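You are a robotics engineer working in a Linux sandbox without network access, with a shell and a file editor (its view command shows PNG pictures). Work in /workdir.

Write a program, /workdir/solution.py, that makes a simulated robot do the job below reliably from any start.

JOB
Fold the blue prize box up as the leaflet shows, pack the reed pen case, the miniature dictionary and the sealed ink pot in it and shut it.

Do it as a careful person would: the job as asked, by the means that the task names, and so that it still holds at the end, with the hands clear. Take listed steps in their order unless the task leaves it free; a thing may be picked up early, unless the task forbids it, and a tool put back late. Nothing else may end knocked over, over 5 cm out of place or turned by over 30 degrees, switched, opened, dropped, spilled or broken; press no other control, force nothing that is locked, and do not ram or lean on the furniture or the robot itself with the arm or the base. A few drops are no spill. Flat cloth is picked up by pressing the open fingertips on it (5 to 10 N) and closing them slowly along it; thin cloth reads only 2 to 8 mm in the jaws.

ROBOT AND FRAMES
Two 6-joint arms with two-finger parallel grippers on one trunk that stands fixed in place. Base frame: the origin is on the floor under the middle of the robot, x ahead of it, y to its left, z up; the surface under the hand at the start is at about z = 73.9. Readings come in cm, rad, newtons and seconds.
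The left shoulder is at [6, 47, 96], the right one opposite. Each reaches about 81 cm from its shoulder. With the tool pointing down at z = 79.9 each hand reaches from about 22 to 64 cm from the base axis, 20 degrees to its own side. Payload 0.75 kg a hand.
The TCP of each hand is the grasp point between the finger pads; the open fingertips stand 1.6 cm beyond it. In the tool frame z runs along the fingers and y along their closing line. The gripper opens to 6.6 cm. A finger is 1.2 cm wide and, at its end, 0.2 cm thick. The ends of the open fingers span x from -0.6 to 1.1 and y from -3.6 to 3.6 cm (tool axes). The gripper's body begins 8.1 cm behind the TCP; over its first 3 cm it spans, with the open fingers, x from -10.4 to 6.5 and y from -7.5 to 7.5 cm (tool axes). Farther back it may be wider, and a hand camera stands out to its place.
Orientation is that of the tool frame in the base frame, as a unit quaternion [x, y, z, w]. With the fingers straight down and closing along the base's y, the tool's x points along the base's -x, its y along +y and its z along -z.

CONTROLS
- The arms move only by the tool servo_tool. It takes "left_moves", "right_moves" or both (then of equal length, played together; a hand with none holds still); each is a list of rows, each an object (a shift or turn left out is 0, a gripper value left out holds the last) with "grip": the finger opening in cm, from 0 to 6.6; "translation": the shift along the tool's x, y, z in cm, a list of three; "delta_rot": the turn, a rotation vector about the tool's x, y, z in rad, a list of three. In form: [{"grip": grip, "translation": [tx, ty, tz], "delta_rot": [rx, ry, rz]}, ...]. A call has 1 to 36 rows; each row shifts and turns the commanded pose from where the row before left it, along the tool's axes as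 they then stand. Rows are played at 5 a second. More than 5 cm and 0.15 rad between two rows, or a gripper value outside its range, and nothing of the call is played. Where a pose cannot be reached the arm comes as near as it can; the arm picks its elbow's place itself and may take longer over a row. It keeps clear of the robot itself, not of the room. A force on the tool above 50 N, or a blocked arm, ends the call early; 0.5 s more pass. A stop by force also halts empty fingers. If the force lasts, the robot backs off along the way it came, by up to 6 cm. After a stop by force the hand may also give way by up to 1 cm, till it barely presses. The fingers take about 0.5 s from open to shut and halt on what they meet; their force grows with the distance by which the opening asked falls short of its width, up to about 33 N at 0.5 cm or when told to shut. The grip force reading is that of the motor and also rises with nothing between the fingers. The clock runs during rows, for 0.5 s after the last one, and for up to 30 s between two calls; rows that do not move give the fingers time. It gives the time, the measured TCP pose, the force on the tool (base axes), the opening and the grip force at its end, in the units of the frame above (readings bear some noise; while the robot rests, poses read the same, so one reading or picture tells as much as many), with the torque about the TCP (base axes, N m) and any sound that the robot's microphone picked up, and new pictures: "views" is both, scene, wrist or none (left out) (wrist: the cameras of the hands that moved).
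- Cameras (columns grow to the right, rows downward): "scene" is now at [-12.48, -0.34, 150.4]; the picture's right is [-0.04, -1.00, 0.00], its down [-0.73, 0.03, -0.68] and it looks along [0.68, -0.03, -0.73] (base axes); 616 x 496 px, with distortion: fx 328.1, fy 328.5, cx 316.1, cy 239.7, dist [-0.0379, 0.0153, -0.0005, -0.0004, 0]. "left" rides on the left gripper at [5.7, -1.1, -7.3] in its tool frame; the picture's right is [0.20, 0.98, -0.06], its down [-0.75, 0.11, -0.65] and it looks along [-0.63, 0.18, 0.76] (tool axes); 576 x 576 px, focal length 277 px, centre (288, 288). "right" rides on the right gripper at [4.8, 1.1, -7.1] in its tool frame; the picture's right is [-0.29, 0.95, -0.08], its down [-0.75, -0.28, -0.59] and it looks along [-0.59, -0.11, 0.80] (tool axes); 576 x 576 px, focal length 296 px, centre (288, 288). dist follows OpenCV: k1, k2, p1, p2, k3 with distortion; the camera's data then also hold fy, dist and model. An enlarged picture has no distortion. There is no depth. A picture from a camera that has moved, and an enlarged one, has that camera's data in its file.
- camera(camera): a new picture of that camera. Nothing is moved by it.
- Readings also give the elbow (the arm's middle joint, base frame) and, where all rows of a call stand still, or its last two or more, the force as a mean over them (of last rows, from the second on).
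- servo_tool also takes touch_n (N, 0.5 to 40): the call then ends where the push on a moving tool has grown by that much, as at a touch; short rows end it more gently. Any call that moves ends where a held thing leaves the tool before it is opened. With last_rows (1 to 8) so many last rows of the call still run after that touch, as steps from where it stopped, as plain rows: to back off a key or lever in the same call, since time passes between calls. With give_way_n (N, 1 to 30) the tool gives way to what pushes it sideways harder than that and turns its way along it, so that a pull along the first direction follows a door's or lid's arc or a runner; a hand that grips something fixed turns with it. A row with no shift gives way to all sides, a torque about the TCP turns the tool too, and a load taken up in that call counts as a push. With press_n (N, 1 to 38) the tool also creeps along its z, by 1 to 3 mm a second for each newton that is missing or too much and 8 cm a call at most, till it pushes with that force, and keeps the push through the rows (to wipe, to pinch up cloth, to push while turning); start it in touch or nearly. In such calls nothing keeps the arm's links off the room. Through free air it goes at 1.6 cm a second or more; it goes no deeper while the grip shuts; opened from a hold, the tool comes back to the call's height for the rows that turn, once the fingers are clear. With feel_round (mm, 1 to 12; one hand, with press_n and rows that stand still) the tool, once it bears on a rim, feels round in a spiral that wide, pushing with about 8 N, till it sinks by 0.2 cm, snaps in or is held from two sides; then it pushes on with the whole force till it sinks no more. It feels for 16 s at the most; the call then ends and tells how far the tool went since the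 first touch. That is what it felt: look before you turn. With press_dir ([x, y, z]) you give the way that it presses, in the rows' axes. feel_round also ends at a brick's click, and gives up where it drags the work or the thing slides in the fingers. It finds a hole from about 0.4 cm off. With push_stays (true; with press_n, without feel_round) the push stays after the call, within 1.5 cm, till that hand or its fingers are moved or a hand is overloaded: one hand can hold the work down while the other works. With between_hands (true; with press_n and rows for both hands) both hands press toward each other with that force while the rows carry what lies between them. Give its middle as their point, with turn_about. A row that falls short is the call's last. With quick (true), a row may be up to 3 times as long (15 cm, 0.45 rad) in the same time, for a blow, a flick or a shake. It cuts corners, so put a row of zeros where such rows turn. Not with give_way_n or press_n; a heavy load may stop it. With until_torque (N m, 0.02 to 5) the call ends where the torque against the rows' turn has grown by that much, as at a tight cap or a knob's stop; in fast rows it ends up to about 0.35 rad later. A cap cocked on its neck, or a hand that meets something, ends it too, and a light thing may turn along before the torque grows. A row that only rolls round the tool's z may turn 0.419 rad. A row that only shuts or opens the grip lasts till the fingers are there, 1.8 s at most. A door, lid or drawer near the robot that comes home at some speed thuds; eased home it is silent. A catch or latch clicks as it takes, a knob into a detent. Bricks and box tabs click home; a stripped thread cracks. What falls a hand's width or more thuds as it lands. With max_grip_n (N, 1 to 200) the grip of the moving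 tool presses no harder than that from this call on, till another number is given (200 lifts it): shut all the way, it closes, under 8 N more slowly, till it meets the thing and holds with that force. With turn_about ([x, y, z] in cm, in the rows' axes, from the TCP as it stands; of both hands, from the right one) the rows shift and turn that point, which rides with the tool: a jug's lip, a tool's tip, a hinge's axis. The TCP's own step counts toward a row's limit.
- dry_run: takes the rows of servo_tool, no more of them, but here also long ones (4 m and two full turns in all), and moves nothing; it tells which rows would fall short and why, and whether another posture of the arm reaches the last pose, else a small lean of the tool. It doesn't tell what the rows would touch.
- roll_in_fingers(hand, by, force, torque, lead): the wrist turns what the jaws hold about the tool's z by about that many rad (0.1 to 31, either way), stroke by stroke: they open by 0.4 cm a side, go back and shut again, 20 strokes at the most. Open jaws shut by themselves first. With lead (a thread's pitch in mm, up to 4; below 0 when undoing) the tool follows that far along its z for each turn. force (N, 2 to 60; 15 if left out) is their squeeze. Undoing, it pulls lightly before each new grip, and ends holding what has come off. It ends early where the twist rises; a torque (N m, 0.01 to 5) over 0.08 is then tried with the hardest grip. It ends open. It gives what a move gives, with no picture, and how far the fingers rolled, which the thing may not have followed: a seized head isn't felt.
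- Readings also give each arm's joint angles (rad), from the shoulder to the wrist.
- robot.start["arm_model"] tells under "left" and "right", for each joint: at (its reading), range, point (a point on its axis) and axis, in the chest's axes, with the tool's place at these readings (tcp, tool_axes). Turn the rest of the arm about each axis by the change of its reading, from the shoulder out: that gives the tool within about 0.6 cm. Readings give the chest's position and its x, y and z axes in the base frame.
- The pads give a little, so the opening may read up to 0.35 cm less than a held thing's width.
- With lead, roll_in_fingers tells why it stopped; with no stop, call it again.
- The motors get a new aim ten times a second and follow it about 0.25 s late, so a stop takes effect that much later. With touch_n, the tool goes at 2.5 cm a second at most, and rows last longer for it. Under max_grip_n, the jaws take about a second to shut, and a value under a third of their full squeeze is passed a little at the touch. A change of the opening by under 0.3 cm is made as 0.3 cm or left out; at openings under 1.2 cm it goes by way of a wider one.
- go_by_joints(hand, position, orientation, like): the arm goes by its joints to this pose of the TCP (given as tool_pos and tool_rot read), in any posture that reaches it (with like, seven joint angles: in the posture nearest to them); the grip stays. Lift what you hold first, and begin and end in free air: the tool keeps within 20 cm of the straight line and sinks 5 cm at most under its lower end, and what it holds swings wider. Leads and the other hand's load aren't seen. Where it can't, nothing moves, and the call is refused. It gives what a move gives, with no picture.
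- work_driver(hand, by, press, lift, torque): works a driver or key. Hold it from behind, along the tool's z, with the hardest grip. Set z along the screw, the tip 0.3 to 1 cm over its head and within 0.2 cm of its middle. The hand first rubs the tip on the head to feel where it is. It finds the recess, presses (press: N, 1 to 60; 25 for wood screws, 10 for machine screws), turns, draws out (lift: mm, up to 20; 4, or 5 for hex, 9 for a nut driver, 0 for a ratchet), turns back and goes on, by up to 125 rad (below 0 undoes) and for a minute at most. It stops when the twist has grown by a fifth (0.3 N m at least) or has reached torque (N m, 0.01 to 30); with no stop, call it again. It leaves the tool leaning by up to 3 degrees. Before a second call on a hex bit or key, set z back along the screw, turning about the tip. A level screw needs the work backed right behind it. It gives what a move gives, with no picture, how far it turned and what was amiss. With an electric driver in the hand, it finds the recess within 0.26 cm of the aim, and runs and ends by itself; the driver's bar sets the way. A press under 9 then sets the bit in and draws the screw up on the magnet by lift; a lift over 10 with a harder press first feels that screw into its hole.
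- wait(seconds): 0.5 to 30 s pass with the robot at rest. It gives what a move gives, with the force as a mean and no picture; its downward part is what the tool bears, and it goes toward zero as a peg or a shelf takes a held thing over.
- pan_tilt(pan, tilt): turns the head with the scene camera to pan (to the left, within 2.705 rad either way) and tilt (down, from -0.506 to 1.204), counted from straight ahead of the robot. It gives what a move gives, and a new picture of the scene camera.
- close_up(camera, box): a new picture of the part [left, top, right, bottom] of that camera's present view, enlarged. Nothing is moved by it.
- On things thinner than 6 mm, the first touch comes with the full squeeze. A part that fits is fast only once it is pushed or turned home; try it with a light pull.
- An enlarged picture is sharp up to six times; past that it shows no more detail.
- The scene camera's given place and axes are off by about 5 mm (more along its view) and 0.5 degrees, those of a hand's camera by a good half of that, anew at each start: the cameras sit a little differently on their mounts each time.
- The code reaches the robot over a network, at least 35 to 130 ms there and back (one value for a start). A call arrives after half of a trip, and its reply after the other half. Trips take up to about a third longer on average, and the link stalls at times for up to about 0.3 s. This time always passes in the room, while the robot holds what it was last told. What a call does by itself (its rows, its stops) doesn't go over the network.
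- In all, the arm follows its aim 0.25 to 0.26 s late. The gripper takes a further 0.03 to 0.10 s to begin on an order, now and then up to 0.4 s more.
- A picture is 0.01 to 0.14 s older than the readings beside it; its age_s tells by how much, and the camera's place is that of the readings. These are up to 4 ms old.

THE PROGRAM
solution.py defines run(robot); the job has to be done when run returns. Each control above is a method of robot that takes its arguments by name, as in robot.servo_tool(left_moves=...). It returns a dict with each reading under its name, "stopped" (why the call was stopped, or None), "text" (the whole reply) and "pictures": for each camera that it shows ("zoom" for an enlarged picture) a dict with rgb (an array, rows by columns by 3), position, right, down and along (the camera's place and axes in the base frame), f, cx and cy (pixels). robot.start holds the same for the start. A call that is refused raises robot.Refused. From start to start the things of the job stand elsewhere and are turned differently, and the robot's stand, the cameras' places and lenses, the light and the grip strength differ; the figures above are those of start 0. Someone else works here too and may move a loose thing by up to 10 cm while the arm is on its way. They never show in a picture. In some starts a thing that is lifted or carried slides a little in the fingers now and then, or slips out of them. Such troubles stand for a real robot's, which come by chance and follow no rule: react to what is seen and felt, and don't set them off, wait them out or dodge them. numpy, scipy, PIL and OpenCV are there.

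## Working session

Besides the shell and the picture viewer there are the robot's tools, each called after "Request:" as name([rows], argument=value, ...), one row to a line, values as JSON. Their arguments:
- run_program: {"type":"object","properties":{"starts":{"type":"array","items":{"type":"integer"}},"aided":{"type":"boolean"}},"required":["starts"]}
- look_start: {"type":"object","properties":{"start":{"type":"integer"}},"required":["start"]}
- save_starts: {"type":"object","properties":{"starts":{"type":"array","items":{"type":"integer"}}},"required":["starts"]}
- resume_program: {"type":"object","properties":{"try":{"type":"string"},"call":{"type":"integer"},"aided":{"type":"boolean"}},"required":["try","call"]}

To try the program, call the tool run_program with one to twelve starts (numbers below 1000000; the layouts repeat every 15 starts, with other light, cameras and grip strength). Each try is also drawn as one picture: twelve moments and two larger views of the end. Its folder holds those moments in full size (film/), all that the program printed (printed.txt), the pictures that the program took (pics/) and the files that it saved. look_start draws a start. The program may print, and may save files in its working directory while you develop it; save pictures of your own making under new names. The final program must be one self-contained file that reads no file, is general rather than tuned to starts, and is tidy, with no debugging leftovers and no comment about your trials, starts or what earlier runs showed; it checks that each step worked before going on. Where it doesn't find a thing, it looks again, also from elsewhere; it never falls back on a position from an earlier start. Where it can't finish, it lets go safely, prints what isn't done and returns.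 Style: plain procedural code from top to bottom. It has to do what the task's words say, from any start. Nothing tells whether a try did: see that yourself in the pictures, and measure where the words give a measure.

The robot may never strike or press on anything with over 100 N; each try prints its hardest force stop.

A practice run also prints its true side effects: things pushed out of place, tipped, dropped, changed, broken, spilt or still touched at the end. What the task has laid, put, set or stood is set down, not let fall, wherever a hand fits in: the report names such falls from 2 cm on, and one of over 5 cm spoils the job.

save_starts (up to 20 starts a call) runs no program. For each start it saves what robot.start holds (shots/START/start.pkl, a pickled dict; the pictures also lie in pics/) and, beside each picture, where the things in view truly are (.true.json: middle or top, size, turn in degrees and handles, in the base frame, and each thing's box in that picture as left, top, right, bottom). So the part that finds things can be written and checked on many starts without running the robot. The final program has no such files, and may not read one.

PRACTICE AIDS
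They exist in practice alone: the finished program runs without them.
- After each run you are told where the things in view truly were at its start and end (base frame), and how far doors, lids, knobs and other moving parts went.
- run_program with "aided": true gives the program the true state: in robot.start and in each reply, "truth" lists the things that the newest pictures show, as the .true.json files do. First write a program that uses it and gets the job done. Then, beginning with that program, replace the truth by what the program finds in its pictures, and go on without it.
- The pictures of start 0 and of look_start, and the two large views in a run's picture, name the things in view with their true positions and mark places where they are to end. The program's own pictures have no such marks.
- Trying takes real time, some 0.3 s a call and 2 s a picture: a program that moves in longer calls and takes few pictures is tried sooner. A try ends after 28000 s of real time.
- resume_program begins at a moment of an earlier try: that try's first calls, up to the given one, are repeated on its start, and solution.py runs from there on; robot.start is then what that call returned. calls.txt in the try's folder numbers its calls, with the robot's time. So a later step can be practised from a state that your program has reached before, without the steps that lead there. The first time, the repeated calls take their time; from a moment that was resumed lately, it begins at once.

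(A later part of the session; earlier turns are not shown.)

View /workdir/view/a.png

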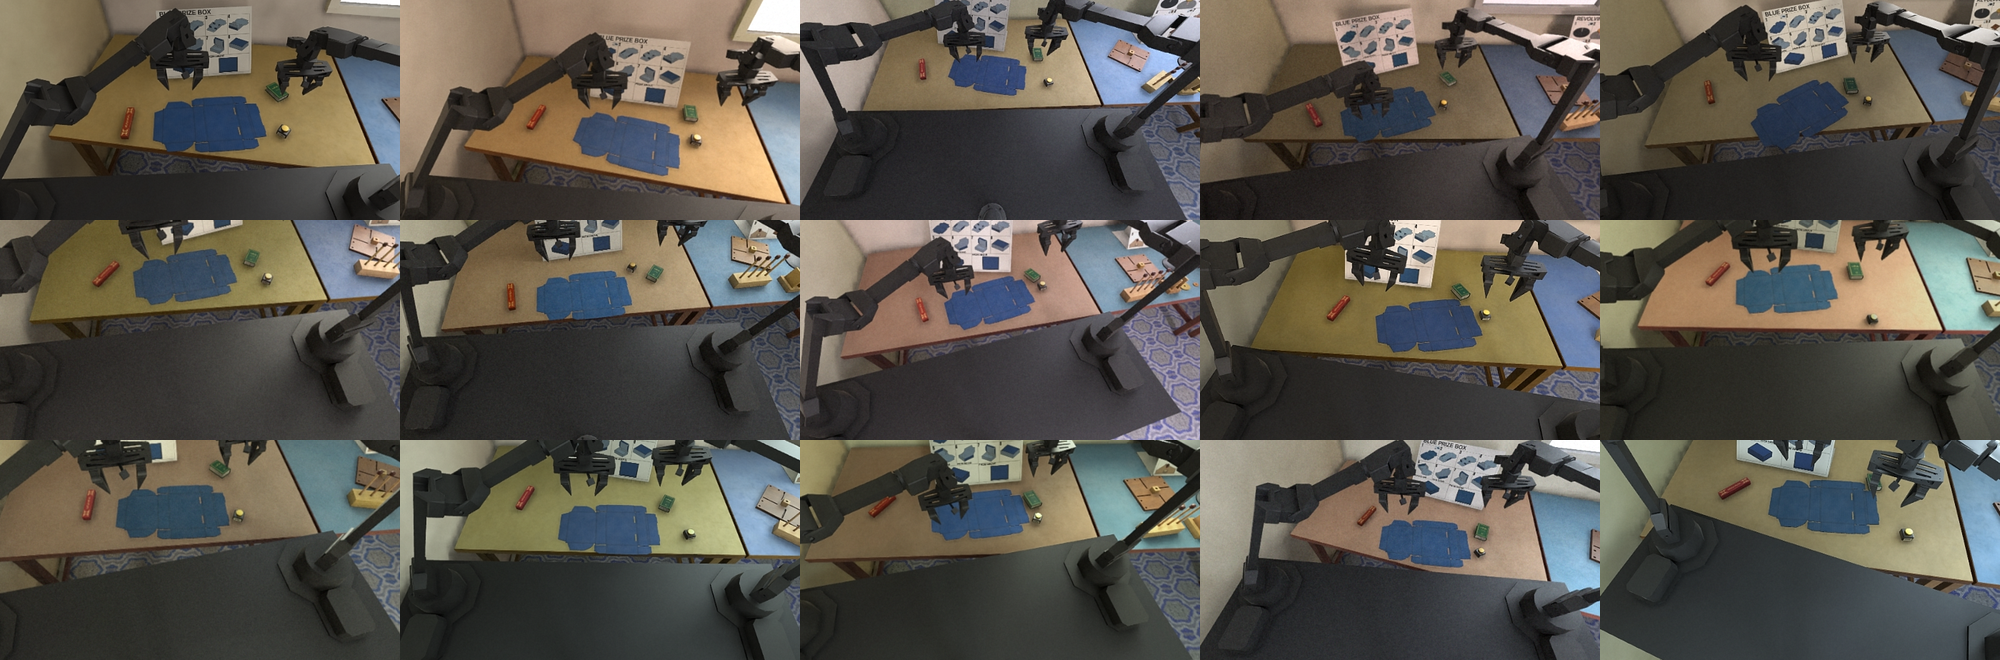

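Request:
run_program(starts=[1,2,3,4,5,7,8,9,10,12,13,14], aided=true)

```text
start 1: the program ran to its end; ended at 62 s after 48 calls; force stops 0; side effects: none; picture: runs/045_start1/film.png
truly, at the start (base frame, cm): blue prize box middle [43.0, -15.3, 74.6], turned -11.0 degrees; reed pen case middle [52.8, 30.1, 75.5], turned -13.0 degrees; blue prize box inside top [43.1, -15.1, 74.7], turned -11.0 degrees; miniature dictionary middle [60.3, -39.3, 75.7], turned -96.0 degrees; sealed ink pot middle [45.2, -38.2, 76.1], turned -104.0 degrees; blue prize box inner wall middle [40.4, -28.8, 74.6], turned to 0.0 degrees (shut 90.0, open 0.0); blue prize box left lid wing middle [36.8, 3.7, 74.6], turned to 0.0 degrees (shut 90.0, open 0.0); blue prize box left back ear middle [34.2, -4.6, 74.6], turned to 0.0 degrees (shut 90.0, open 0.0); blue prize box wall top middle [40.8, -26.4, 74.6], turned to -0.0 degrees (shut 90.0, open 0.0); blue prize box front wall middle [41.3, -24.0, 74.6], turned to -0.0 degrees (shut 90.0, open 0.0); blue prize box lid middle [46.4, 1.5, 74.6], turned to -0.0 degrees (shut 90.0, open 0.0); blue prize box right front ear middle [51.9, -26.3, 74.6], turned to -0.0 degrees (shut 90.0, open 0.0); blue prize box back wall middle [44.8, -6.6, 74.6], turned to -0.0 degrees (shut 90.0, open 0.0); blue prize box left side middle [32.4, -13.2, 74.6], turned to 0.0 degrees (shut 90.0, open 0.0); blue prize box lid flap middle [47.9, 9.2, 74.6], turned to 0.0 degrees (shut 90.0, open 0.0); blue prize box left front ear middle [30.7, -22.1, 74.6], turned to -0.0 degrees (shut 90.0, open 0.0)
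truly, at the end (base frame, cm): blue prize box middle [43.0, -15.3, 74.6], turned -11.0 degrees; reed pen case middle [52.8, 30.1, 75.5], turned -13.0 degrees; blue prize box inside top [43.1, -15.1, 74.7], turned -11.0 degrees; miniature dictionary middle [60.3, -39.3, 75.7], turned -96.0 degrees; sealed ink pot middle [45.2, -38.2, 76.1], turned -104.0 degrees; blue prize box inner wall middle [40.4, -28.8, 74.6], turned to 0.0 degrees (shut 90.0, open 0.0); blue prize box wall top middle [40.8, -26.4, 74.6], turned to -0.0 degrees (shut 90.0, open 0.0); blue prize box right front ear middle [51.9, -26.3, 74.6], turned to -0.0 degrees (shut 90.0, open 0.0); blue prize box front wall middle [41.3, -24.0, 74.6], turned to -0.0 degrees (shut 90.0, open 0.0); blue prize box lid flap middle [47.9, 9.2, 74.6], turned to 0.0 degrees (shut 90.0, open 0.0); blue prize box left front ear middle [30.7, -22.1, 74.6], turned to -0.0 degrees (shut 90.0, open 0.0); blue prize box right side middle [53.7, -17.4, 74.6], turned to 0.0 degrees (shut 90.0, open 0.0); blue prize box left side middle [32.4, -13.2, 74.6], turned to 0.0 degrees (shut 90.0, open 0.0); blue prize box lid middle [46.4, 1.5, 74.6], turned to -0.0 degrees (shut 90.0, open 0.0); blue prize box right lid wing middle [56.0, -0.1, 74.6], turned to 0.0 degrees (shut 90.0, open 0.0); blue prize box left lid wing middle [36.8, 3.7, 74.6], turned to 0.0 degrees (shut 90.0, open 0.0)
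truly, parts that move: blue prize box inner wall turns from 90 (shut) to 0 (open) degrees: 0 at the start, 0 to 0 on the way, 0 at the end; blue prize box left lid wing turns from 90 (shut) to 0 (open) degrees: 0 at the start, 0 to 0 on the way, 0 at the end; blue prize box left back ear turns from 90 (shut) to 0 (open) degrees: 0 at the start, 0 to 0 on the way, 0 at the end; blue prize box wall top turns from 90 (shut) to 0 (open) degrees: -0 at the start, -0 to -0 on the way, -0 at the end; blue prize box front wall turns from 90 (shut) to 0 (open) degrees: -0 at the start, -0 to -0 on the way, -0 at the end; blue prize box lid turns from 90 (shut) to 0 (open) degrees: -0 at the start, -0 to -0 on the way, -0 at the end; blue prize box right front ear turns from 90 (shut) to 0 (open) degrees: -0 at the start, -0 to -0 on the way, -0 at the end; blue prize box back wall turns from 90 (shut) to 0 (open) degrees: -0 at the start, -0 to -0 on the way, -0 at the end
calibration misfit 0.5033113958404524
cal #32 t43  [43.0, -15.3, 74.6] -11.0 
[ 0.72 -0.65 -0.09  0.    0.   -0.02]
CKPT cal 32 t 43.2
   CHECK 38 {'left far': -5.0}
   CHECK 41 {'right far': -11.2}

start 2: the program ran to its end; ended at 64 s after 46 calls; force stops 0; side effects: none; picture: runs/045_start2/film.png
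truly, at the start (base frame, cm): blue prize box middle [44.9, -3.7, 73.3], turned -10.0 degrees; reed pen case middle [47.9, 38.5, 74.3], turned 14.0 degrees; blue prize box inside top [44.9, -3.5, 73.5], turned -10.0 degrees; miniature dictionary middle [58.4, -27.9, 74.6], turned -91.0 degrees; sealed ink pot middle [38.2, -31.2, 74.9], turned -74.0 degrees; blue prize box left back ear middle [35.7, 6.8, 73.3], turned to 0.0 degrees (shut 90.0, open 0.0); blue prize box left lid wing middle [38.2, 15.2, 73.3], turned to 0.0 degrees (shut 90.0, open 0.0); blue prize box inner wall middle [42.5, -17.2, 73.3], turned to 0.0 degrees (shut 90.0, open 0.0); blue prize box left side middle [34.2, -1.8, 73.3], turned to 0.0 degrees (shut 90.0, open 0.0); blue prize box wall top middle [42.9, -14.8, 73.3], turned to -0.0 degrees (shut 90.0, open 0.0); blue prize box left front ear middle [32.7, -10.7, 73.3], turned to -0.0 degrees (shut 90.0, open 0.0); blue prize box front wall middle [43.3, -12.4, 73.3], turned to -0.0 degrees (shut 90.0, open 0.0); blue prize box back wall middle [46.4, 5.0, 73.3], turned to -0.0 degrees (shut 90.0, open 0.0); blue prize box lid middle [47.8, 13.2, 73.3], turned to -0.0 degrees (shut 90.0, open 0.0); blue prize box lid flap middle [49.2, 20.9, 73.3], turned to 0.0 degrees (shut 90.0, open 0.0); blue prize box right front ear middle [53.9, -14.4, 73.3], turned to -0.0 degrees (shut 90.0, open 0.0)
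truly, at the end (base frame, cm): blue prize box middle [44.9, -3.7, 73.3], turned -10.0 degrees; reed pen case middle [47.9, 38.5, 74.3], turned 14.0 degrees; blue prize box inside top [44.9, -3.5, 73.5], turned -10.0 degrees; miniature dictionary middle [58.4, -27.9, 74.6], turned -91.0 degrees; sealed ink pot middle [38.2, -31.2, 74.9], turned -74.0 degrees; blue prize box inner wall middle [42.5, -17.2, 73.3], turned to 0.0 degrees (shut 90.0, open 0.0); blue prize box wall top middle [42.9, -14.8, 73.3], turned to -0.0 degrees (shut 90.0, open 0.0); blue prize box lid flap middle [49.2, 20.9, 73.3], turned to 0.0 degrees (shut 90.0, open 0.0); blue prize box front wall middle [43.3, -12.4, 73.3], turned to -0.0 degrees (shut 90.0, open 0.0); blue prize box left front ear middle [32.7, -10.7, 73.3], turned to -0.0 degrees (shut 90.0, open 0.0); blue prize box right front ear middle [53.9, -14.4, 73.3], turned to -0.0 degrees (shut 90.0, open 0.0); blue prize box lid middle [47.8, 13.2, 73.3], turned to -0.0 degrees (shut 90.0, open 0.0); blue prize box left lid wing middle [38.2, 15.2, 73.3], turned to 0.0 degrees (shut 90.0, open 0.0); blue prize box right lid wing middle [57.5, 11.8, 73.3], turned to 0.0 degrees (shut 90.0, open 0.0); blue prize box left side middle [34.2, -1.8, 73.3], turned to 0.0 degrees (shut 90.0, open 0.0); blue prize box right side middle [55.5, -5.6, 73.3], turned to 0.0 degrees (shut 90.0, open 0.0)
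truly, parts that move: blue prize box left back ear turns from 90 (shut) to 0 (open) degrees: 0 at the start, 0 to 0 on the way, 0 at the end; blue prize box left lid wing turns from 90 (shut) to 0 (open) degrees: 0 at the start, 0 to 0 on the way, 0 at the end; blue prize box inner wall turns from 90 (shut) to 0 (open) degrees: 0 at the start, 0 to 0 on the way, 0 at the end; blue prize box left side turns from 90 (shut) to 0 (open) degrees: 0 at the start, 0 to 0 on the way, 0 at the end; blue prize box wall top turns from 90 (shut) to 0 (open) degrees: -0 at the start, -0 to -0 on the way, -0 at the end; blue prize box left front ear turns from 90 (shut) to 0 (open) degrees: -0 at the start, -0 to -0 on the way, -0 at the end; blue prize box front wall turns from 90 (shut) to 0 (open) degrees: -0 at the start, -0 to -0 on the way, -0 at the end; blue prize box back wall turns from 90 (shut) to 0 (open) degrees: -0 at the start, -0 to -0 on the way, -0 at the end
calibration misfit 0.6737732413040791
cal #32 t46  [44.9, -3.7, 73.3] -10.0 
[-0.14  0.07  0.28  0.    0.    0.  ]
CKPT cal 32 t 45.5
   CHECK 42 {'right far': -8.7}

start 3: the program ran to its end; ended at 60 s after 47 calls; force stops 0; side effects: none; picture: runs/045_start3/film.png
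truly, at the start (base frame, cm): blue prize box middle [44.5, -13.6, 74.5], turned 8.0 degrees; reed pen case middle [46.8, 25.6, 75.5], turned 26.0 degrees; blue prize box inside top [44.4, -13.4, 74.7], turned 8.0 degrees; miniature dictionary middle [60.0, -43.0, 75.7], turned -70.0 degrees; sealed ink pot middle [43.0, -34.9, 76.1], turned -120.0 degrees; blue prize box left lid wing middle [32.3, 2.2, 74.5], turned to 0.0 degrees (shut 90.0, open 0.0); blue prize box left back ear middle [32.5, -6.5, 74.5], turned to 0.0 degrees (shut 90.0, open 0.0); blue prize box lid middle [42.0, 3.3, 74.5], turned to -0.0 degrees (shut 90.0, open 0.0); blue prize box left side middle [33.8, -15.2, 74.5], turned to 0.0 degrees (shut 90.0, open 0.0); blue prize box back wall middle [43.2, -4.9, 74.5], turned to -0.0 degrees (shut 90.0, open 0.0); blue prize box inner wall middle [46.4, -27.2, 74.5], turned to 0.0 degrees (shut 90.0, open 0.0); blue prize box lid flap middle [40.9, 11.1, 74.5], turned to 0.0 degrees (shut 90.0, open 0.0); blue prize box wall top middle [46.1, -24.8, 74.5], turned to -0.0 degrees (shut 90.0, open 0.0); blue prize box front wall middle [45.7, -22.4, 74.5], turned to -0.0 degrees (shut 90.0, open 0.0); blue prize box left front ear middle [35.1, -24.1, 74.5], turned to -0.0 degrees (shut 90.0, open 0.0); blue prize box right front ear middle [56.4, -21.0, 74.5], turned to -0.0 degrees (shut 90.0, open 0.0)
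truly, at the end (base frame, cm): blue prize box middle [44.5, -13.6, 74.5], turned 8.0 degrees; reed pen case middle [46.8, 25.6, 75.5], turned 26.0 degrees; blue prize box inside top [44.4, -13.4, 74.7], turned 8.0 degrees; miniature dictionary middle [60.0, -43.0, 75.7], turned -70.0 degrees; sealed ink pot middle [43.0, -34.9, 76.1], turned -120.0 degrees; blue prize box inner wall middle [46.4, -27.2, 74.5], turned to 0.0 degrees (shut 90.0, open 0.0); blue prize box wall top middle [46.1, -24.8, 74.5], turned to -0.0 degrees (shut 90.0, open 0.0); blue prize box front wall middle [45.7, -22.4, 74.5], turned to -0.0 degrees (shut 90.0, open 0.0); blue prize box left front ear middle [35.1, -24.1, 74.5], turned to -0.0 degrees (shut 90.0, open 0.0); blue prize box lid flap middle [40.9, 11.1, 74.5], turned to 0.0 degrees (shut 90.0, open 0.0); blue prize box right front ear middle [56.4, -21.0, 74.5], turned to -0.0 degrees (shut 90.0, open 0.0); blue prize box right lid wing middle [51.7, 5.0, 74.5], turned to 0.0 degrees (shut 90.0, open 0.0); blue prize box left side middle [33.8, -15.2, 74.5], turned to 0.0 degrees (shut 90.0, open 0.0); blue prize box lid middle [42.0, 3.3, 74.5], turned to -0.0 degrees (shut 90.0, open 0.0); blue prize box right side middle [55.2, -12.1, 74.5], turned to 0.0 degrees (shut 90.0, open 0.0); blue prize box left lid wing middle [32.3, 2.2, 74.5], turned to 0.0 degrees (shut 90.0, open 0.0)
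truly, parts that move: blue prize box left lid wing turns from 90 (shut) to 0 (open) degrees: 0 at the start, 0 to 0 on the way, 0 at the end; blue prize box left back ear turns from 90 (shut) to 0 (open) degrees: 0 at the start, 0 to 0 on the way, 0 at the end; blue prize box lid turns from 90 (shut) to 0 (open) degrees: -0 at the start, -0 to -0 on the way, -0 at the end; blue prize box left side turns from 90 (shut) to 0 (open) degrees: 0 at the start, 0 to 0 on the way, 0 at the end; blue prize box back wall turns from 90 (shut) to 0 (open) degrees: -0 at the start, -0 to -0 on the way, -0 at the end; blue prize box inner wall turns from 90 (shut) to 0 (open) degrees: 0 at the start, 0 to 0 on the way, 0 at the end; blue prize box lid flap turns from 90 (shut) to 0 (open) degrees: 0 at the start, 0 to 0 on the way, 0 at the end; blue prize box wall top turns from 90 (shut) to 0 (open) degrees: -0 at the start, -0 to -0 on the way, -0 at the end
calibration misfit 0.43833084876192235
cal #32 t44  [44.5, -13.6, 74.5] 8.0 
[ 0.55 -0.33 -0.24  0.    0.   -0.01]
CKPT cal 32 t 43.5
   CHECK 43 {'right far': -10.9}

start 4: the program ran to its end; ended at 60 s after 46 calls; force stops 0; side effects: none; picture: runs/045_start4/film.png
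truly, at the start (base frame, cm): blue prize box middle [43.6, -11.6, 74.1], turned 26.0 degrees; reed pen case middle [57.6, 34.9, 75.0], turned 16.0 degrees; blue prize box inside top [43.5, -11.5, 74.2], turned 26.0 degrees; miniature dictionary middle [52.2, -32.3, 75.3], turned -94.0 degrees; sealed ink pot middle [42.1, -37.6, 75.4], turned -116.0 degrees; blue prize box inner wall middle [49.6, -24.0, 74.1], turned to 0.0 degrees (shut 90.0, open 0.0); blue prize box wall top middle [48.5, -21.8, 74.1], turned to -0.0 degrees (shut 90.0, open 0.0); blue prize box left front ear middle [37.8, -24.5, 74.1], turned to -0.0 degrees (shut 90.0, open 0.0); blue prize box front wall middle [47.5, -19.6, 74.1], turned to -0.0 degrees (shut 90.0, open 0.0); blue prize box lid middle [36.2, 3.8, 74.1], turned to -0.0 degrees (shut 90.0, open 0.0); blue prize box lid flap middle [32.7, 10.9, 74.1], turned to 0.0 degrees (shut 90.0, open 0.0); blue prize box left side middle [33.9, -16.3, 74.1], turned to 0.0 degrees (shut 90.0, open 0.0); blue prize box right front ear middle [57.3, -15.1, 74.1], turned to -0.0 degrees (shut 90.0, open 0.0); blue prize box right lid wing middle [44.9, 8.3, 74.1], turned to 0.0 degrees (shut 90.0, open 0.0); blue prize box left lid wing middle [27.2, -0.2, 74.1], turned to 0.0 degrees (shut 90.0, open 0.0); blue prize box back wall middle [39.8, -3.7, 74.1], turned to -0.0 degrees (shut 90.0, open 0.0)
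truly, at the end (base frame, cm): blue prize box middle [43.6, -11.6, 74.1], turned 26.0 degrees; reed pen case middle [57.6, 34.9, 75.0], turned 16.0 degrees; blue prize box inside top [43.5, -11.5, 74.2], turned 26.0 degrees; miniature dictionary middle [52.2, -32.3, 75.3], turned -94.0 degrees; sealed ink pot middle [42.1, -37.6, 75.4], turned -116.0 degrees; blue prize box left front ear middle [37.8, -24.5, 74.1], turned to -0.0 degrees (shut 90.0, open 0.0); blue prize box inner wall middle [49.6, -24.0, 74.1], turned to 0.0 degrees (shut 90.0, open 0.0); blue prize box wall top middle [48.5, -21.8, 74.1], turned to -0.0 degrees (shut 90.0, open 0.0); blue prize box front wall middle [47.5, -19.6, 74.1], turned to -0.0 degrees (shut 90.0, open 0.0); blue prize box left side middle [33.9, -16.3, 74.1], turned to 0.0 degrees (shut 90.0, open 0.0); blue prize box right front ear middle [57.3, -15.1, 74.1], turned to -0.0 degrees (shut 90.0, open 0.0); blue prize box right lid wing middle [44.9, 8.3, 74.1], turned to 0.0 degrees (shut 90.0, open 0.0); blue prize box left back ear middle [30.1, -8.4, 74.1], turned to 0.0 degrees (shut 90.0, open 0.0); blue prize box right side middle [53.3, -6.9, 74.1], turned to 0.0 degrees (shut 90.0, open 0.0); blue prize box back wall middle [39.8, -3.7, 74.1], turned to -0.0 degrees (shut 90.0, open 0.0); blue prize box lid flap middle [32.7, 10.9, 74.1], turned to 0.0 degrees (shut 90.0, open 0.0)
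truly, parts that move: blue prize box inner wall turns from 90 (shut) to 0 (open) degrees: 0 at the start, 0 to 0 on the way, 0 at the end; blue prize box wall top turns from 90 (shut) to 0 (open) degrees: -0 at the start, -0 to -0 on the way, -0 at the end; blue prize box left front ear turns from 90 (shut) to 0 (open) degrees: -0 at the start, -0 to -0 on the way, -0 at the end; blue prize box front wall turns from 90 (shut) to 0 (open) degrees: -0 at the start, -0 to -0 on the way, -0 at the end; blue prize box lid turns from 90 (shut) to 0 (open) degrees: -0 at the start, -0 to -0 on the way, -0 at the end; blue prize box lid flap turns from 90 (shut) to 0 (open) degrees: 0 at the start, 0 to 0 on the way, 0 at the end; blue prize box left side turns from 90 (shut) to 0 (open) degrees: 0 at the start, 0 to 0 on the way, 0 at the end; blue prize box right front ear turns from 90 (shut) to 0 (open) degrees: -0 at the start, -0 to -0 on the way, -0 at the end
calibration misfit 0.49248848352186175
cal #32 t44  [43.6, -11.6, 74.1] 26.0 
[-0.37  0.23 -0.19  0.    0.   -0.  ]
CKPT cal 32 t 43.9
   CHECK 38 {'left far': -8.1}
   CHECK 42 {'right far': -2.2}

start 5: the program ran to its end; ended at 64 s after 52 calls; force stops 0; side effects: none; picture: runs/045_start5/film.png
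truly, at the start (base frame, cm): blue prize box middle [46.7, -11.1, 74.7], turned 5.0 degrees; reed pen case middle [50.6, 27.3, 75.7], turned -39.0 degrees; blue prize box inside top [46.7, -10.9, 74.9], turned 5.0 degrees; miniature dictionary middle [51.7, -36.5, 75.8], turned -123.0 degrees; sealed ink pot middle [39.5, -40.1, 76.2], turned -124.0 degrees; blue prize box left lid wing middle [35.3, 5.4, 74.7], turned to 0.0 degrees (shut 90.0, open 0.0); blue prize box left back ear middle [35.1, -3.3, 74.7], turned to 0.0 degrees (shut 90.0, open 0.0); blue prize box inner wall middle [47.9, -24.8, 74.7], turned to 0.0 degrees (shut 90.0, open 0.0); blue prize box wall top middle [47.7, -22.3, 74.7], turned to -0.0 degrees (shut 90.0, open 0.0); blue prize box left front ear middle [36.7, -21.1, 74.7], turned to -0.0 degrees (shut 90.0, open 0.0); blue prize box left side middle [35.9, -12.1, 74.7], turned to 0.0 degrees (shut 90.0, open 0.0); blue prize box front wall middle [47.5, -19.9, 74.7], turned to -0.0 degrees (shut 90.0, open 0.0); blue prize box lid middle [45.1, 6.0, 74.7], turned to -0.0 degrees (shut 90.0, open 0.0); blue prize box back wall middle [45.9, -2.3, 74.7], turned to -0.0 degrees (shut 90.0, open 0.0); blue prize box lid flap middle [44.4, 13.8, 74.7], turned to 0.0 degrees (shut 90.0, open 0.0); blue prize box right front ear middle [58.3, -19.1, 74.7], turned to -0.0 degrees (shut 90.0, open 0.0)
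truly, at the end (base frame, cm): blue prize box middle [46.7, -11.1, 74.7], turned 5.0 degrees; reed pen case middle [50.6, 27.3, 75.7], turned -39.0 degrees; blue prize box inside top [46.7, -10.9, 74.9], turned 5.0 degrees; miniature dictionary middle [51.7, -36.5, 75.8], turned -123.0 degrees; sealed ink pot middle [39.5, -40.1, 76.2], turned -124.0 degrees; blue prize box lid flap middle [44.4, 13.8, 74.7], turned to 0.0 degrees (shut 90.0, open 0.0); blue prize box inner wall middle [47.9, -24.8, 74.7], turned to 0.0 degrees (shut 90.0, open 0.0); blue prize box wall top middle [47.7, -22.3, 74.7], turned to -0.0 degrees (shut 90.0, open 0.0); blue prize box left front ear middle [36.7, -21.1, 74.7], turned to -0.0 degrees (shut 90.0, open 0.0); blue prize box right lid wing middle [54.8, 7.1, 74.7], turned to 0.0 degrees (shut 90.0, open 0.0); blue prize box lid middle [45.1, 6.0, 74.7], turned to -0.0 degrees (shut 90.0, open 0.0); blue prize box front wall middle [47.5, -19.9, 74.7], turned to -0.0 degrees (shut 90.0, open 0.0); blue prize box left lid wing middle [35.3, 5.4, 74.7], turned to 0.0 degrees (shut 90.0, open 0.0); blue prize box right front ear middle [58.3, -19.1, 74.7], turned to -0.0 degrees (shut 90.0, open 0.0); blue prize box left side middle [35.9, -12.1, 74.7], turned to 0.0 degrees (shut 90.0, open 0.0); blue prize box right back ear middle [56.6, -1.4, 74.7], turned to 0.0 degrees (shut 90.0, open 0.0)
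truly, parts that move: blue prize box left lid wing turns from 90 (shut) to 0 (open) degrees: 0 at the start, 0 to 0 on the way, 0 at the end; blue prize box left back ear turns from 90 (shut) to 0 (open) degrees: 0 at the start, 0 to 0 on the way, 0 at the end; blue prize box inner wall turns from 90 (shut) to 0 (open) degrees: 0 at the start, 0 to 0 on the way, 0 at the end; blue prize box wall top turns from 90 (shut) to 0 (open) degrees: -0 at the start, -0 to -0 on the way, -0 at the end; blue prize box left front ear turns from 90 (shut) to 0 (open) degrees: -0 at the start, -0 to -0 on the way, -0 at the end; blue prize box left side turns from 90 (shut) to 0 (open) degrees: 0 at the start, 0 to 0 on the way, 0 at the end; blue prize box front wall turns from 90 (shut) to 0 (open) degrees: -0 at the start, -0 to -0 on the way, -0 at the end; blue prize box lid turns from 90 (shut) to 0 (open) degrees: -0 at the start, -0 to -0 on the way, -0 at the end
calibration misfit 0.5631752004313539
cal #32 t44  [46.7, -11.1, 74.7] 5.0 
[ 0.62 -0.78 -0.2   0.    0.   -0.01]
CKPT cal 32 t 43.9
   CHECK 38 {'left far': -0.8}
   CHECK 44 {'right far': -1.9}

start 7: the program ran to its end; ended at 62 s after 44 calls; force stops 0; side effects: none; picture: runs/045_start7/film.png
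truly, at the start (base frame, cm): blue prize box middle [44.2, -18.8, 75.0], turned 4.0 degrees; reed pen case middle [47.4, 19.0, 75.9], turned 10.0 degrees; blue prize box inside top [44.2, -18.6, 75.1], turned 4.0 degrees; miniature dictionary middle [53.6, -39.7, 76.2], turned -66.0 degrees; sealed ink pot middle [45.1, -41.8, 76.5], turned -88.0 degrees; blue prize box left lid wing middle [33.3, -2.0, 75.0], turned to 0.0 degrees (shut 90.0, open 0.0); blue prize box lid middle [43.1, -1.7, 75.0], turned to -0.0 degrees (shut 90.0, open 0.0); blue prize box lid flap middle [42.6, 6.2, 75.0], turned to 0.0 degrees (shut 90.0, open 0.0); blue prize box left back ear middle [32.9, -10.7, 75.0], turned to 0.0 degrees (shut 90.0, open 0.0); blue prize box back wall middle [43.6, -9.9, 75.0], turned to -0.0 degrees (shut 90.0, open 0.0); blue prize box right lid wing middle [52.9, -0.8, 75.0], turned to 0.0 degrees (shut 90.0, open 0.0); blue prize box left side middle [33.4, -19.5, 75.0], turned to 0.0 degrees (shut 90.0, open 0.0); blue prize box right back ear middle [54.4, -9.3, 75.0], turned to 0.0 degrees (shut 90.0, open 0.0); blue prize box inner wall middle [45.1, -32.5, 75.0], turned to 0.0 degrees (shut 90.0, open 0.0); blue prize box left front ear middle [34.0, -28.5, 75.0], turned to -0.0 degrees (shut 90.0, open 0.0); blue prize box wall top middle [45.0, -30.0, 75.0], turned to -0.0 degrees (shut 90.0, open 0.0)
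truly, at the end (base frame, cm): blue prize box middle [44.2, -18.8, 75.0], turned 4.0 degrees; reed pen case middle [47.4, 19.0, 75.9], turned 10.0 degrees; blue prize box inside top [44.2, -18.6, 75.1], turned 4.0 degrees; miniature dictionary middle [53.6, -39.7, 76.2], turned -66.0 degrees; sealed ink pot middle [45.1, -41.8, 76.5], turned -88.0 degrees; blue prize box inner wall middle [45.1, -32.5, 75.0], turned to 0.0 degrees (shut 90.0, open 0.0); blue prize box wall top middle [45.0, -30.0, 75.0], turned to -0.0 degrees (shut 90.0, open 0.0); blue prize box lid flap middle [42.6, 6.2, 75.0], turned to 0.0 degrees (shut 90.0, open 0.0); blue prize box front wall middle [44.8, -27.6, 75.0], turned to -0.0 degrees (shut 90.0, open 0.0); blue prize box left front ear middle [34.0, -28.5, 75.0], turned to -0.0 degrees (shut 90.0, open 0.0); blue prize box right front ear middle [55.6, -27.1, 75.0], turned to -0.0 degrees (shut 90.0, open 0.0); blue prize box right lid wing middle [52.9, -0.8, 75.0], turned to 0.0 degrees (shut 90.0, open 0.0); blue prize box lid middle [43.1, -1.7, 75.0], turned to -0.0 degrees (shut 90.0, open 0.0); blue prize box left lid wing middle [33.3, -2.0, 75.0], turned to 0.0 degrees (shut 90.0, open 0.0); blue prize box left side middle [33.4, -19.5, 75.0], turned to 0.0 degrees (shut 90.0, open 0.0); blue prize box right side middle [55.0, -18.0, 75.0], turned to 0.0 degrees (shut 90.0, open 0.0)
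truly, parts that move: blue prize box left lid wing turns from 90 (shut) to 0 (open) degrees: 0 at the start, 0 to 0 on the way, 0 at the end; blue prize box lid turns from 90 (shut) to 0 (open) degrees: -0 at the start, -0 to -0 on the way, -0 at the end; blue prize box lid flap turns from 90 (shut) to 0 (open) degrees: 0 at the start, 0 to 0 on the way, 0 at the end; blue prize box left back ear turns from 90 (shut) to 0 (open) degrees: 0 at the start, 0 to 0 on the way, 0 at the end; blue prize box back wall turns from 90 (shut) to 0 (open) degrees: -0 at the start, -0 to -0 on the way, -0 at the end; blue prize box right lid wing turns from 90 (shut) to 0 (open) degrees: 0 at the start, 0 to 0 on the way, 0 at the end; blue prize box left side turns from 90 (shut) to 0 (open) degrees: 0 at the start, 0 to 0 on the way, 0 at the end; blue prize box right back ear turns from 90 (shut) to 0 (open) degrees: 0 at the start, 0 to 0 on the way, 0 at the end
calibration misfit 0.5218935026398827
cal #32 t46  [44.2, -18.8, 75.0] 4.0 
[-0.02 -0.19 -0.24  0.    0.   -0.01]
CKPT cal 32 t 45.6
   CHECK 41 {'right far': -3.8}

start 8: the program ran to its end; ended at 61 s after 44 calls; force stops 0; side effects: none; picture: runs/045_start8/film.png
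truly, at the start (base frame, cm): blue prize box middle [47.6, -10.0, 73.1], turned 17.0 degrees; reed pen case middle [47.5, 34.0, 74.1], turned -17.0 degrees; blue prize box inside top [47.5, -9.8, 73.3], turned 17.0 degrees; miniature dictionary middle [66.7, -18.4, 74.4], turned -54.0 degrees; sealed ink pot middle [54.6, -28.8, 74.6], turned -79.0 degrees; blue prize box left front ear middle [39.8, -21.7, 73.1], turned to -0.0 degrees (shut 90.0, open 0.0); blue prize box lid flap middle [40.5, 14.0, 73.1], turned to 0.0 degrees (shut 90.0, open 0.0); blue prize box left side middle [37.2, -13.1, 73.1], turned to 0.0 degrees (shut 90.0, open 0.0); blue prize box left lid wing middle [33.2, 3.9, 73.1], turned to 0.0 degrees (shut 90.0, open 0.0); blue prize box lid middle [42.7, 6.4, 73.1], turned to -0.0 degrees (shut 90.0, open 0.0); blue prize box front wall middle [50.1, -18.4, 73.1], turned to -0.0 degrees (shut 90.0, open 0.0); blue prize box wall top middle [50.8, -20.8, 73.1], turned to -0.0 degrees (shut 90.0, open 0.0); blue prize box inner wall middle [51.5, -23.2, 73.1], turned to 0.0 degrees (shut 90.0, open 0.0); blue prize box left back ear middle [34.7, -4.6, 73.1], turned to 0.0 degrees (shut 90.0, open 0.0); blue prize box right lid wing middle [52.0, 9.5, 73.1], turned to 0.0 degrees (shut 90.0, open 0.0); blue prize box back wall middle [45.1, -1.5, 73.1], turned to -0.0 degrees (shut 90.0, open 0.0)
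truly, at the end (base frame, cm): blue prize box middle [47.6, -10.0, 73.1], turned 17.0 degrees; reed pen case middle [47.5, 34.0, 74.1], turned -17.0 degrees; blue prize box inside top [47.5, -9.8, 73.3], turned 17.0 degrees; miniature dictionary middle [66.7, -18.4, 74.4], turned -54.0 degrees; sealed ink pot middle [54.6, -28.8, 74.6], turned -79.0 degrees; blue prize box inner wall middle [51.5, -23.2, 73.1], turned to 0.0 degrees (shut 90.0, open 0.0); blue prize box wall top middle [50.8, -20.8, 73.1], turned to -0.0 degrees (shut 90.0, open 0.0); blue prize box front wall middle [50.1, -18.4, 73.1], turned to -0.0 degrees (shut 90.0, open 0.0); blue prize box right front ear middle [60.5, -15.6, 73.1], turned to -0.0 degrees (shut 90.0, open 0.0); blue prize box left front ear middle [39.8, -21.7, 73.1], turned to -0.0 degrees (shut 90.0, open 0.0); blue prize box lid flap middle [40.5, 14.0, 73.1], turned to 0.0 degrees (shut 90.0, open 0.0); blue prize box right side middle [58.0, -6.9, 73.1], turned to 0.0 degrees (shut 90.0, open 0.0); blue prize box left side middle [37.2, -13.1, 73.1], turned to 0.0 degrees (shut 90.0, open 0.0); blue prize box right lid wing middle [52.0, 9.5, 73.1], turned to 0.0 degrees (shut 90.0, open 0.0); blue prize box lid middle [42.7, 6.4, 73.1], turned to -0.0 degrees (shut 90.0, open 0.0); blue prize box back wall middle [45.1, -1.5, 73.1], turned to -0.0 degrees (shut 90.0, open 0.0)
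truly, parts that move: blue prize box left front ear turns from 90 (shut) to 0 (open) degrees: -0 at the start, -0 to -0 on the way, -0 at the end; blue prize box lid flap turns from 90 (shut) to 0 (open) degrees: 0 at the start, 0 to 0 on the way, 0 at the end; blue prize box left side turns from 90 (shut) to 0 (open) degrees: 0 at the start, 0 to 0 on the way, 0 at the end; blue prize box left lid wing turns from 90 (shut) to 0 (open) degrees: 0 at the start, 0 to 0 on the way, 0 at the end; blue prize box lid turns from 90 (shut) to 0 (open) degrees: -0 at the start, -0 to -0 on the way, -0 at the end; blue prize box front wall turns from 90 (shut) to 0 (open) degrees: -0 at the start, -0 to -0 on the way, -0 at the end; blue prize box wall top turns from 90 (shut) to 0 (open) degrees: -0 at the start, -0 to -0 on the way, -0 at the end; blue prize box inner wall turns from 90 (shut) to 0 (open) degrees: 0 at the start, 0 to 0 on the way, 0 at the end
calibration misfit 0.5794209131813769
cal #32 t45  [47.6, -10.0, 73.1] 17.0 
[-0.56  0.38 -0.3   0.    0.   -0.  ]
CKPT cal 32 t 45.0
   CHECK 41 {'right far': -11.0}

start 9: the program ran to its end; ended at 61 s after 45 calls; force stops 0; side effects: none; picture: runs/045_start9/film.png
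truly, at the start (base frame, cm): blue prize box middle [49.0, -7.7, 74.9], turned 4.0 degrees; reed pen case middle [56.9, 27.8, 75.9], turned -32.0 degrees; blue prize box inside top [48.9, -7.5, 75.1], turned 4.0 degrees; miniature dictionary middle [56.7, -33.8, 76.1], turned -91.0 degrees; sealed ink pot middle [30.9, -35.5, 76.4], turned -85.0 degrees; blue prize box left front ear middle [38.8, -17.5, 74.9], turned to -0.0 degrees (shut 90.0, open 0.0); blue prize box inner wall middle [50.0, -21.4, 74.9], turned to 0.0 degrees (shut 90.0, open 0.0); blue prize box wall top middle [49.8, -19.0, 74.9], turned to -0.0 degrees (shut 90.0, open 0.0); blue prize box front wall middle [49.6, -16.5, 74.9], turned to -0.0 degrees (shut 90.0, open 0.0); blue prize box left side middle [38.2, -8.5, 74.9], turned to 0.0 degrees (shut 90.0, open 0.0); blue prize box left back ear middle [37.5, 0.2, 74.9], turned to 0.0 degrees (shut 90.0, open 0.0); blue prize box left lid wing middle [37.9, 8.9, 74.9], turned to 0.0 degrees (shut 90.0, open 0.0); blue prize box right front ear middle [60.4, -15.9, 74.9], turned to -0.0 degrees (shut 90.0, open 0.0); blue prize box back wall middle [48.3, 1.1, 74.9], turned to -0.0 degrees (shut 90.0, open 0.0); blue prize box lid middle [47.7, 9.4, 74.9], turned to -0.0 degrees (shut 90.0, open 0.0); blue prize box lid flap middle [47.1, 17.2, 74.9], turned to 0.0 degrees (shut 90.0, open 0.0)
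truly, at the end (base frame, cm): blue prize box middle [49.0, -7.7, 74.9], turned 4.0 degrees; reed pen case middle [56.9, 27.8, 75.9], turned -32.0 degrees; blue prize box inside top [48.9, -7.5, 75.1], turned 4.0 degrees; miniature dictionary middle [56.7, -33.8, 76.1], turned -91.0 degrees; sealed ink pot middle [30.9, -35.5, 76.4], turned -85.0 degrees; blue prize box lid flap middle [47.1, 17.2, 74.9], turned to 0.0 degrees (shut 90.0, open 0.0); blue prize box right lid wing middle [57.4, 10.4, 74.9], turned to 0.0 degrees (shut 90.0, open 0.0); blue prize box left front ear middle [38.8, -17.5, 74.9], turned to -0.0 degrees (shut 90.0, open 0.0); blue prize box lid middle [47.7, 9.4, 74.9], turned to -0.0 degrees (shut 90.0, open 0.0); blue prize box inner wall middle [50.0, -21.4, 74.9], turned to 0.0 degrees (shut 90.0, open 0.0); blue prize box wall top middle [49.8, -19.0, 74.9], turned to -0.0 degrees (shut 90.0, open 0.0); blue prize box right back ear middle [59.1, 1.8, 74.9], turned to 0.0 degrees (shut 90.0, open 0.0); blue prize box left lid wing middle [37.9, 8.9, 74.9], turned to 0.0 degrees (shut 90.0, open 0.0); blue prize box front wall middle [49.6, -16.5, 74.9], turned to -0.0 degrees (shut 90.0, open 0.0); blue prize box back wall middle [48.3, 1.1, 74.9], turned to -0.0 degrees (shut 90.0, open 0.0); blue prize box left side middle [38.2, -8.5, 74.9], turned to 0.0 degrees (shut 90.0, open 0.0)
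truly, parts that move: blue prize box left front ear turns from 90 (shut) to 0 (open) degrees: -0 at the start, -0 to -0 on the way, -0 at the end; blue prize box inner wall turns from 90 (shut) to 0 (open) degrees: 0 at the start, 0 to 0 on the way, 0 at the end; blue prize box wall top turns from 90 (shut) to 0 (open) degrees: -0 at the start, -0 to -0 on the way, -0 at the end; blue prize box front wall turns from 90 (shut) to 0 (open) degrees: -0 at the start, -0 to -0 on the way, -0 at the end; blue prize box left side turns from 90 (shut) to 0 (open) degrees: 0 at the start, 0 to 0 on the way, 0 at the end; blue prize box left back ear turns from 90 (shut) to 0 (open) degrees: 0 at the start, 0 to 0 on the way, 0 at the end; blue prize box left lid wing turns from 90 (shut) to 0 (open) degrees: 0 at the start, 0 to 0 on the way, 0 at the end; blue prize box right front ear turns from 90 (shut) to 0 (open) degrees: -0 at the start, -0 to -0 on the way, -0 at the end
calibration misfit 0.5669208388590165
cal #32 t44  [49.0, -7.7, 74.9] 4.0 
[-0.18 -0.12 -0.57  0.    0.    0.  ]
CKPT cal 32 t 44.3
   CHECK 38 {'left far': -6.5}
   CHECK 41 {'right far': -6.9}

start 10: the program ran to its end; ended at 65 s after 51 calls; force stops 0; side effects: none; picture: runs/045_start10/film.png
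truly, at the start (base frame, cm): blue prize box middle [42.3, -16.5, 74.7], turned -9.0 degrees; reed pen case middle [52.0, 20.1, 75.7], turned -10.0 degrees; blue prize box inside top [42.3, -16.4, 74.9], turned -9.0 degrees; miniature dictionary middle [60.5, -35.7, 75.9], turned -59.0 degrees; sealed ink pot middle [34.9, -35.2, 76.2], turned -122.0 degrees; blue prize box inner wall middle [40.2, -30.1, 74.7], turned to 0.0 degrees (shut 90.0, open 0.0); blue prize box wall top middle [40.6, -27.7, 74.7], turned to -0.0 degrees (shut 90.0, open 0.0); blue prize box front wall middle [40.9, -25.2, 74.7], turned to -0.0 degrees (shut 90.0, open 0.0); blue prize box left front ear middle [30.2, -23.8, 74.7], turned to -0.0 degrees (shut 90.0, open 0.0); blue prize box right front ear middle [51.6, -27.1, 74.7], turned to -0.0 degrees (shut 90.0, open 0.0); blue prize box left side middle [31.6, -14.9, 74.7], turned to 0.0 degrees (shut 90.0, open 0.0); blue prize box left lid wing middle [35.3, 2.2, 74.7], turned to 0.0 degrees (shut 90.0, open 0.0); blue prize box left back ear middle [33.0, -6.2, 74.7], turned to 0.0 degrees (shut 90.0, open 0.0); blue prize box right side middle [53.0, -18.2, 74.7], turned to 0.0 degrees (shut 90.0, open 0.0); blue prize box back wall middle [43.7, -7.8, 74.7], turned to -0.0 degrees (shut 90.0, open 0.0); blue prize box lid middle [44.9, 0.4, 74.7], turned to -0.0 degrees (shut 90.0, open 0.0)
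truly, at the end (base frame, cm): blue prize box middle [42.3, -16.5, 74.7], turned -9.0 degrees; reed pen case middle [52.0, 20.1, 75.7], turned -10.0 degrees; blue prize box inside top [42.3, -16.4, 74.9], turned -9.0 degrees; miniature dictionary middle [60.5, -35.7, 75.9], turned -59.0 degrees; sealed ink pot middle [34.9, -35.2, 76.2], turned -122.0 degrees; blue prize box inner wall middle [40.2, -30.1, 74.7], turned to 0.0 degrees (shut 90.0, open 0.0); blue prize box wall top middle [40.6, -27.7, 74.7], turned to -0.0 degrees (shut 90.0, open 0.0); blue prize box front wall middle [40.9, -25.2, 74.7], turned to -0.0 degrees (shut 90.0, open 0.0); blue prize box left front ear middle [30.2, -23.8, 74.7], turned to -0.0 degrees (shut 90.0, open 0.0); blue prize box lid flap middle [46.2, 8.2, 74.7], turned to 0.0 degrees (shut 90.0, open 0.0); blue prize box right front ear middle [51.6, -27.1, 74.7], turned to -0.0 degrees (shut 90.0, open 0.0); blue prize box left side middle [31.6, -14.9, 74.7], turned to 0.0 degrees (shut 90.0, open 0.0); blue prize box right lid wing middle [54.7, -0.8, 74.7], turned to 0.0 degrees (shut 90.0, open 0.0); blue prize box lid middle [44.9, 0.4, 74.7], turned to -0.0 degrees (shut 90.0, open 0.0); blue prize box right side middle [53.0, -18.2, 74.7], turned to 0.0 degrees (shut 90.0, open 0.0); blue prize box left lid wing middle [35.3, 2.2, 74.7], turned to 0.0 degrees (shut 90.0, open 0.0)
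truly, parts that move: blue prize box inner wall turns from 90 (shut) to 0 (open) degrees: 0 at the start, 0 to 0 on the way, 0 at the end; blue prize box wall top turns from 90 (shut) to 0 (open) degrees: -0 at the start, -0 to -0 on the way, -0 at the end; blue prize box front wall turns from 90 (shut) to 0 (open) degrees: -0 at the start, -0 to -0 on the way, -0 at the end; blue prize box left front ear turns from 90 (shut) to 0 (open) degrees: -0 at the start, -0 to -0 on the way, -0 at the end; blue prize box right front ear turns from 90 (shut) to 0 (open) degrees: -0 at the start, -0 to -0 on the way, -0 at the end; blue prize box left side turns from 90 (shut) to 0 (open) degrees: 0 at the start, 0 to 0 on the way, 0 at the end; blue prize box left lid wing turns from 90 (shut) to 0 (open) degrees: 0 at the start, 0 to 0 on the way, 0 at the end; blue prize box left back ear turns from 90 (shut) to 0 (open) degrees: 0 at the start, 0 to 0 on the way, 0 at the end
calibration misfit 0.4877532121193216
cal #32 t44  [42.3, -16.5, 74.7] -9.0 
[ 0.25 -0.01 -0.18  0.    0.   -0.01]
CKPT cal 32 t 43.5
   CHECK 38 {'left far': -3.2}
   CHECK 43 {'right far': -10.6}

start 12: the program ran to its end; ended at 62 s after 47 calls; force stops 0; side effects: none; picture: runs/045_start12/film.png
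truly, at the start (base frame, cm): blue prize box middle [43.8, -19.6, 74.0], turned -2.0 degrees; reed pen case middle [56.4, 27.9, 74.9], turned -46.0 degrees; blue prize box inside top [43.8, -19.5, 74.1], turned -2.0 degrees; miniature dictionary middle [46.6, -39.7, 75.0], turned -80.0 degrees; sealed ink pot middle [36.0, -38.6, 75.4], turned -124.0 degrees; blue prize box left lid wing middle [34.7, -1.8, 74.0], turned to 0.0 degrees (shut 90.0, open 0.0); blue prize box left back ear middle [33.4, -10.4, 74.0], turned to 0.0 degrees (shut 90.0, open 0.0); blue prize box inner wall middle [43.2, -33.4, 74.0], turned to 0.0 degrees (shut 90.0, open 0.0); blue prize box wall top middle [43.3, -30.9, 74.0], turned to -0.0 degrees (shut 90.0, open 0.0); blue prize box front wall middle [43.4, -28.4, 74.0], turned to -0.0 degrees (shut 90.0, open 0.0); blue prize box lid middle [44.5, -2.5, 74.0], turned to -0.0 degrees (shut 90.0, open 0.0); blue prize box left front ear middle [32.6, -28.2, 74.0], turned to -0.0 degrees (shut 90.0, open 0.0); blue prize box lid flap middle [44.8, 5.3, 74.0], turned to 0.0 degrees (shut 90.0, open 0.0); blue prize box back wall middle [44.2, -10.8, 74.0], turned to -0.0 degrees (shut 90.0, open 0.0); blue prize box left side middle [33.0, -19.2, 74.0], turned to 0.0 degrees (shut 90.0, open 0.0); blue prize box right front ear middle [54.2, -29.1, 74.0], turned to -0.0 degrees (shut 90.0, open 0.0)
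truly, at the end (base frame, cm): blue prize box middle [43.8, -19.6, 74.0], turned -2.0 degrees; reed pen case middle [56.4, 27.9, 74.9], turned -46.0 degrees; blue prize box inside top [43.8, -19.5, 74.1], turned -2.0 degrees; miniature dictionary middle [46.6, -39.7, 75.0], turned -80.0 degrees; sealed ink pot middle [36.0, -38.6, 75.4], turned -124.0 degrees; blue prize box inner wall middle [43.2, -33.4, 74.0], turned to 0.0 degrees (shut 90.0, open 0.0); blue prize box wall top middle [43.3, -30.9, 74.0], turned to -0.0 degrees (shut 90.0, open 0.0); blue prize box left front ear middle [32.6, -28.2, 74.0], turned to -0.0 degrees (shut 90.0, open 0.0); blue prize box front wall middle [43.4, -28.4, 74.0], turned to -0.0 degrees (shut 90.0, open 0.0); blue prize box left side middle [33.0, -19.2, 74.0], turned to 0.0 degrees (shut 90.0, open 0.0); blue prize box right front ear middle [54.2, -29.1, 74.0], turned to -0.0 degrees (shut 90.0, open 0.0); blue prize box lid flap middle [44.8, 5.3, 74.0], turned to 0.0 degrees (shut 90.0, open 0.0); blue prize box right side middle [54.6, -20.1, 74.0], turned to 0.0 degrees (shut 90.0, open 0.0); blue prize box left back ear middle [33.4, -10.4, 74.0], turned to 0.0 degrees (shut 90.0, open 0.0); blue prize box back wall middle [44.2, -10.8, 74.0], turned to -0.0 degrees (shut 90.0, open 0.0); blue prize box right lid wing middle [54.3, -2.7, 74.0], turned to 0.0 degrees (shut 90.0, open 0.0)
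truly, parts that move: blue prize box left lid wing turns from 90 (shut) to 0 (open) degrees: 0 at the start, 0 to 0 on the way, 0 at the end; blue prize box left back ear turns from 90 (shut) to 0 (open) degrees: 0 at the start, 0 to 0 on the way, 0 at the end; blue prize box inner wall turns from 90 (shut) to 0 (open) degrees: 0 at the start, 0 to 0 on the way, 0 at the end; blue prize box wall top turns from 90 (shut) to 0 (open) degrees: -0 at the start, -0 to -0 on the way, -0 at the end; blue prize box front wall turns from 90 (shut) to 0 (open) degrees: -0 at the start, -0 to -0 on the way, -0 at the end; blue prize box lid turns from 90 (shut) to 0 (open) degrees: -0 at the start, -0 to -0 on the way, -0 at the end; blue prize box left front ear turns from 90 (shut) to 0 (open) degrees: -0 at the start, -0 to -0 on the way, -0 at the end; blue prize box lid flap turns from 90 (shut) to 0 (open) degrees: 0 at the start, 0 to 0 on the way, 0 at the end
calibration misfit 0.6855729129319068
cal #32 t44  [43.8, -19.6, 74.0] -2.0 
[ 0.39 -0.35 -0.12  0.    0.   -0.01]
CKPT cal 32 t 44.4
   CHECK 38 {'left far': -5.5}

start 13: the program ran to its end; ended at 62 s after 46 calls; force stops 0; side effects: none; picture: runs/045_start13/film.png
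truly, at the start (base frame, cm): blue prize box middle [37.5, -15.6, 75.0], turned -1.0 degrees; reed pen case middle [50.6, 20.1, 76.0], turned -26.0 degrees; blue prize box inside top [37.5, -15.4, 75.2], turned -1.0 degrees; miniature dictionary middle [44.6, -38.6, 76.2], turned -111.0 degrees; sealed ink pot middle [32.4, -35.3, 76.7], turned -62.0 degrees; blue prize box inner wall middle [37.3, -29.3, 75.0], turned to 0.0 degrees (shut 90.0, open 0.0); blue prize box wall top middle [37.3, -26.9, 75.0], turned to -0.0 degrees (shut 90.0, open 0.0); blue prize box front wall middle [37.4, -24.4, 75.0], turned to -0.0 degrees (shut 90.0, open 0.0); blue prize box left lid wing middle [28.0, 2.0, 75.0], turned to 0.0 degrees (shut 90.0, open 0.0); blue prize box left front ear middle [26.6, -24.4, 75.0], turned to -0.0 degrees (shut 90.0, open 0.0); blue prize box right front ear middle [48.2, -24.8, 75.0], turned to -0.0 degrees (shut 90.0, open 0.0); blue prize box lid middle [37.8, 1.6, 75.0], turned to -0.0 degrees (shut 90.0, open 0.0); blue prize box left back ear middle [26.9, -6.6, 75.0], turned to 0.0 degrees (shut 90.0, open 0.0); blue prize box lid flap middle [37.9, 9.4, 75.0], turned to 0.0 degrees (shut 90.0, open 0.0); blue prize box back wall middle [37.7, -6.7, 75.0], turned to -0.0 degrees (shut 90.0, open 0.0); blue prize box left side middle [26.7, -15.4, 75.0], turned to 0.0 degrees (shut 90.0, open 0.0)
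truly, at the end (base frame, cm): blue prize box middle [37.5, -15.6, 75.0], turned -1.0 degrees; reed pen case middle [50.6, 20.1, 76.0], turned -26.0 degrees; blue prize box inside top [37.5, -15.4, 75.2], turned -1.0 degrees; miniature dictionary middle [44.6, -38.6, 76.2], turned -111.0 degrees; sealed ink pot middle [32.4, -35.3, 76.7], turned -62.0 degrees; blue prize box inner wall middle [37.3, -29.3, 75.0], turned to 0.0 degrees (shut 90.0, open 0.0); blue prize box wall top middle [37.3, -26.9, 75.0], turned to -0.0 degrees (shut 90.0, open 0.0); blue prize box front wall middle [37.4, -24.4, 75.0], turned to -0.0 degrees (shut 90.0, open 0.0); blue prize box left front ear middle [26.6, -24.4, 75.0], turned to -0.0 degrees (shut 90.0, open 0.0); blue prize box lid flap middle [37.9, 9.4, 75.0], turned to 0.0 degrees (shut 90.0, open 0.0); blue prize box right lid wing middle [47.6, 1.7, 75.0], turned to 0.0 degrees (shut 90.0, open 0.0); blue prize box right front ear middle [48.2, -24.8, 75.0], turned to -0.0 degrees (shut 90.0, open 0.0); blue prize box left side middle [26.7, -15.4, 75.0], turned to 0.0 degrees (shut 90.0, open 0.0); blue prize box lid middle [37.8, 1.6, 75.0], turned to -0.0 degrees (shut 90.0, open 0.0); blue prize box right side middle [48.3, -15.7, 75.0], turned to 0.0 degrees (shut 90.0, open 0.0); blue prize box right back ear middle [48.5, -7.0, 75.0], turned to 0.0 degrees (shut 90.0, open 0.0)
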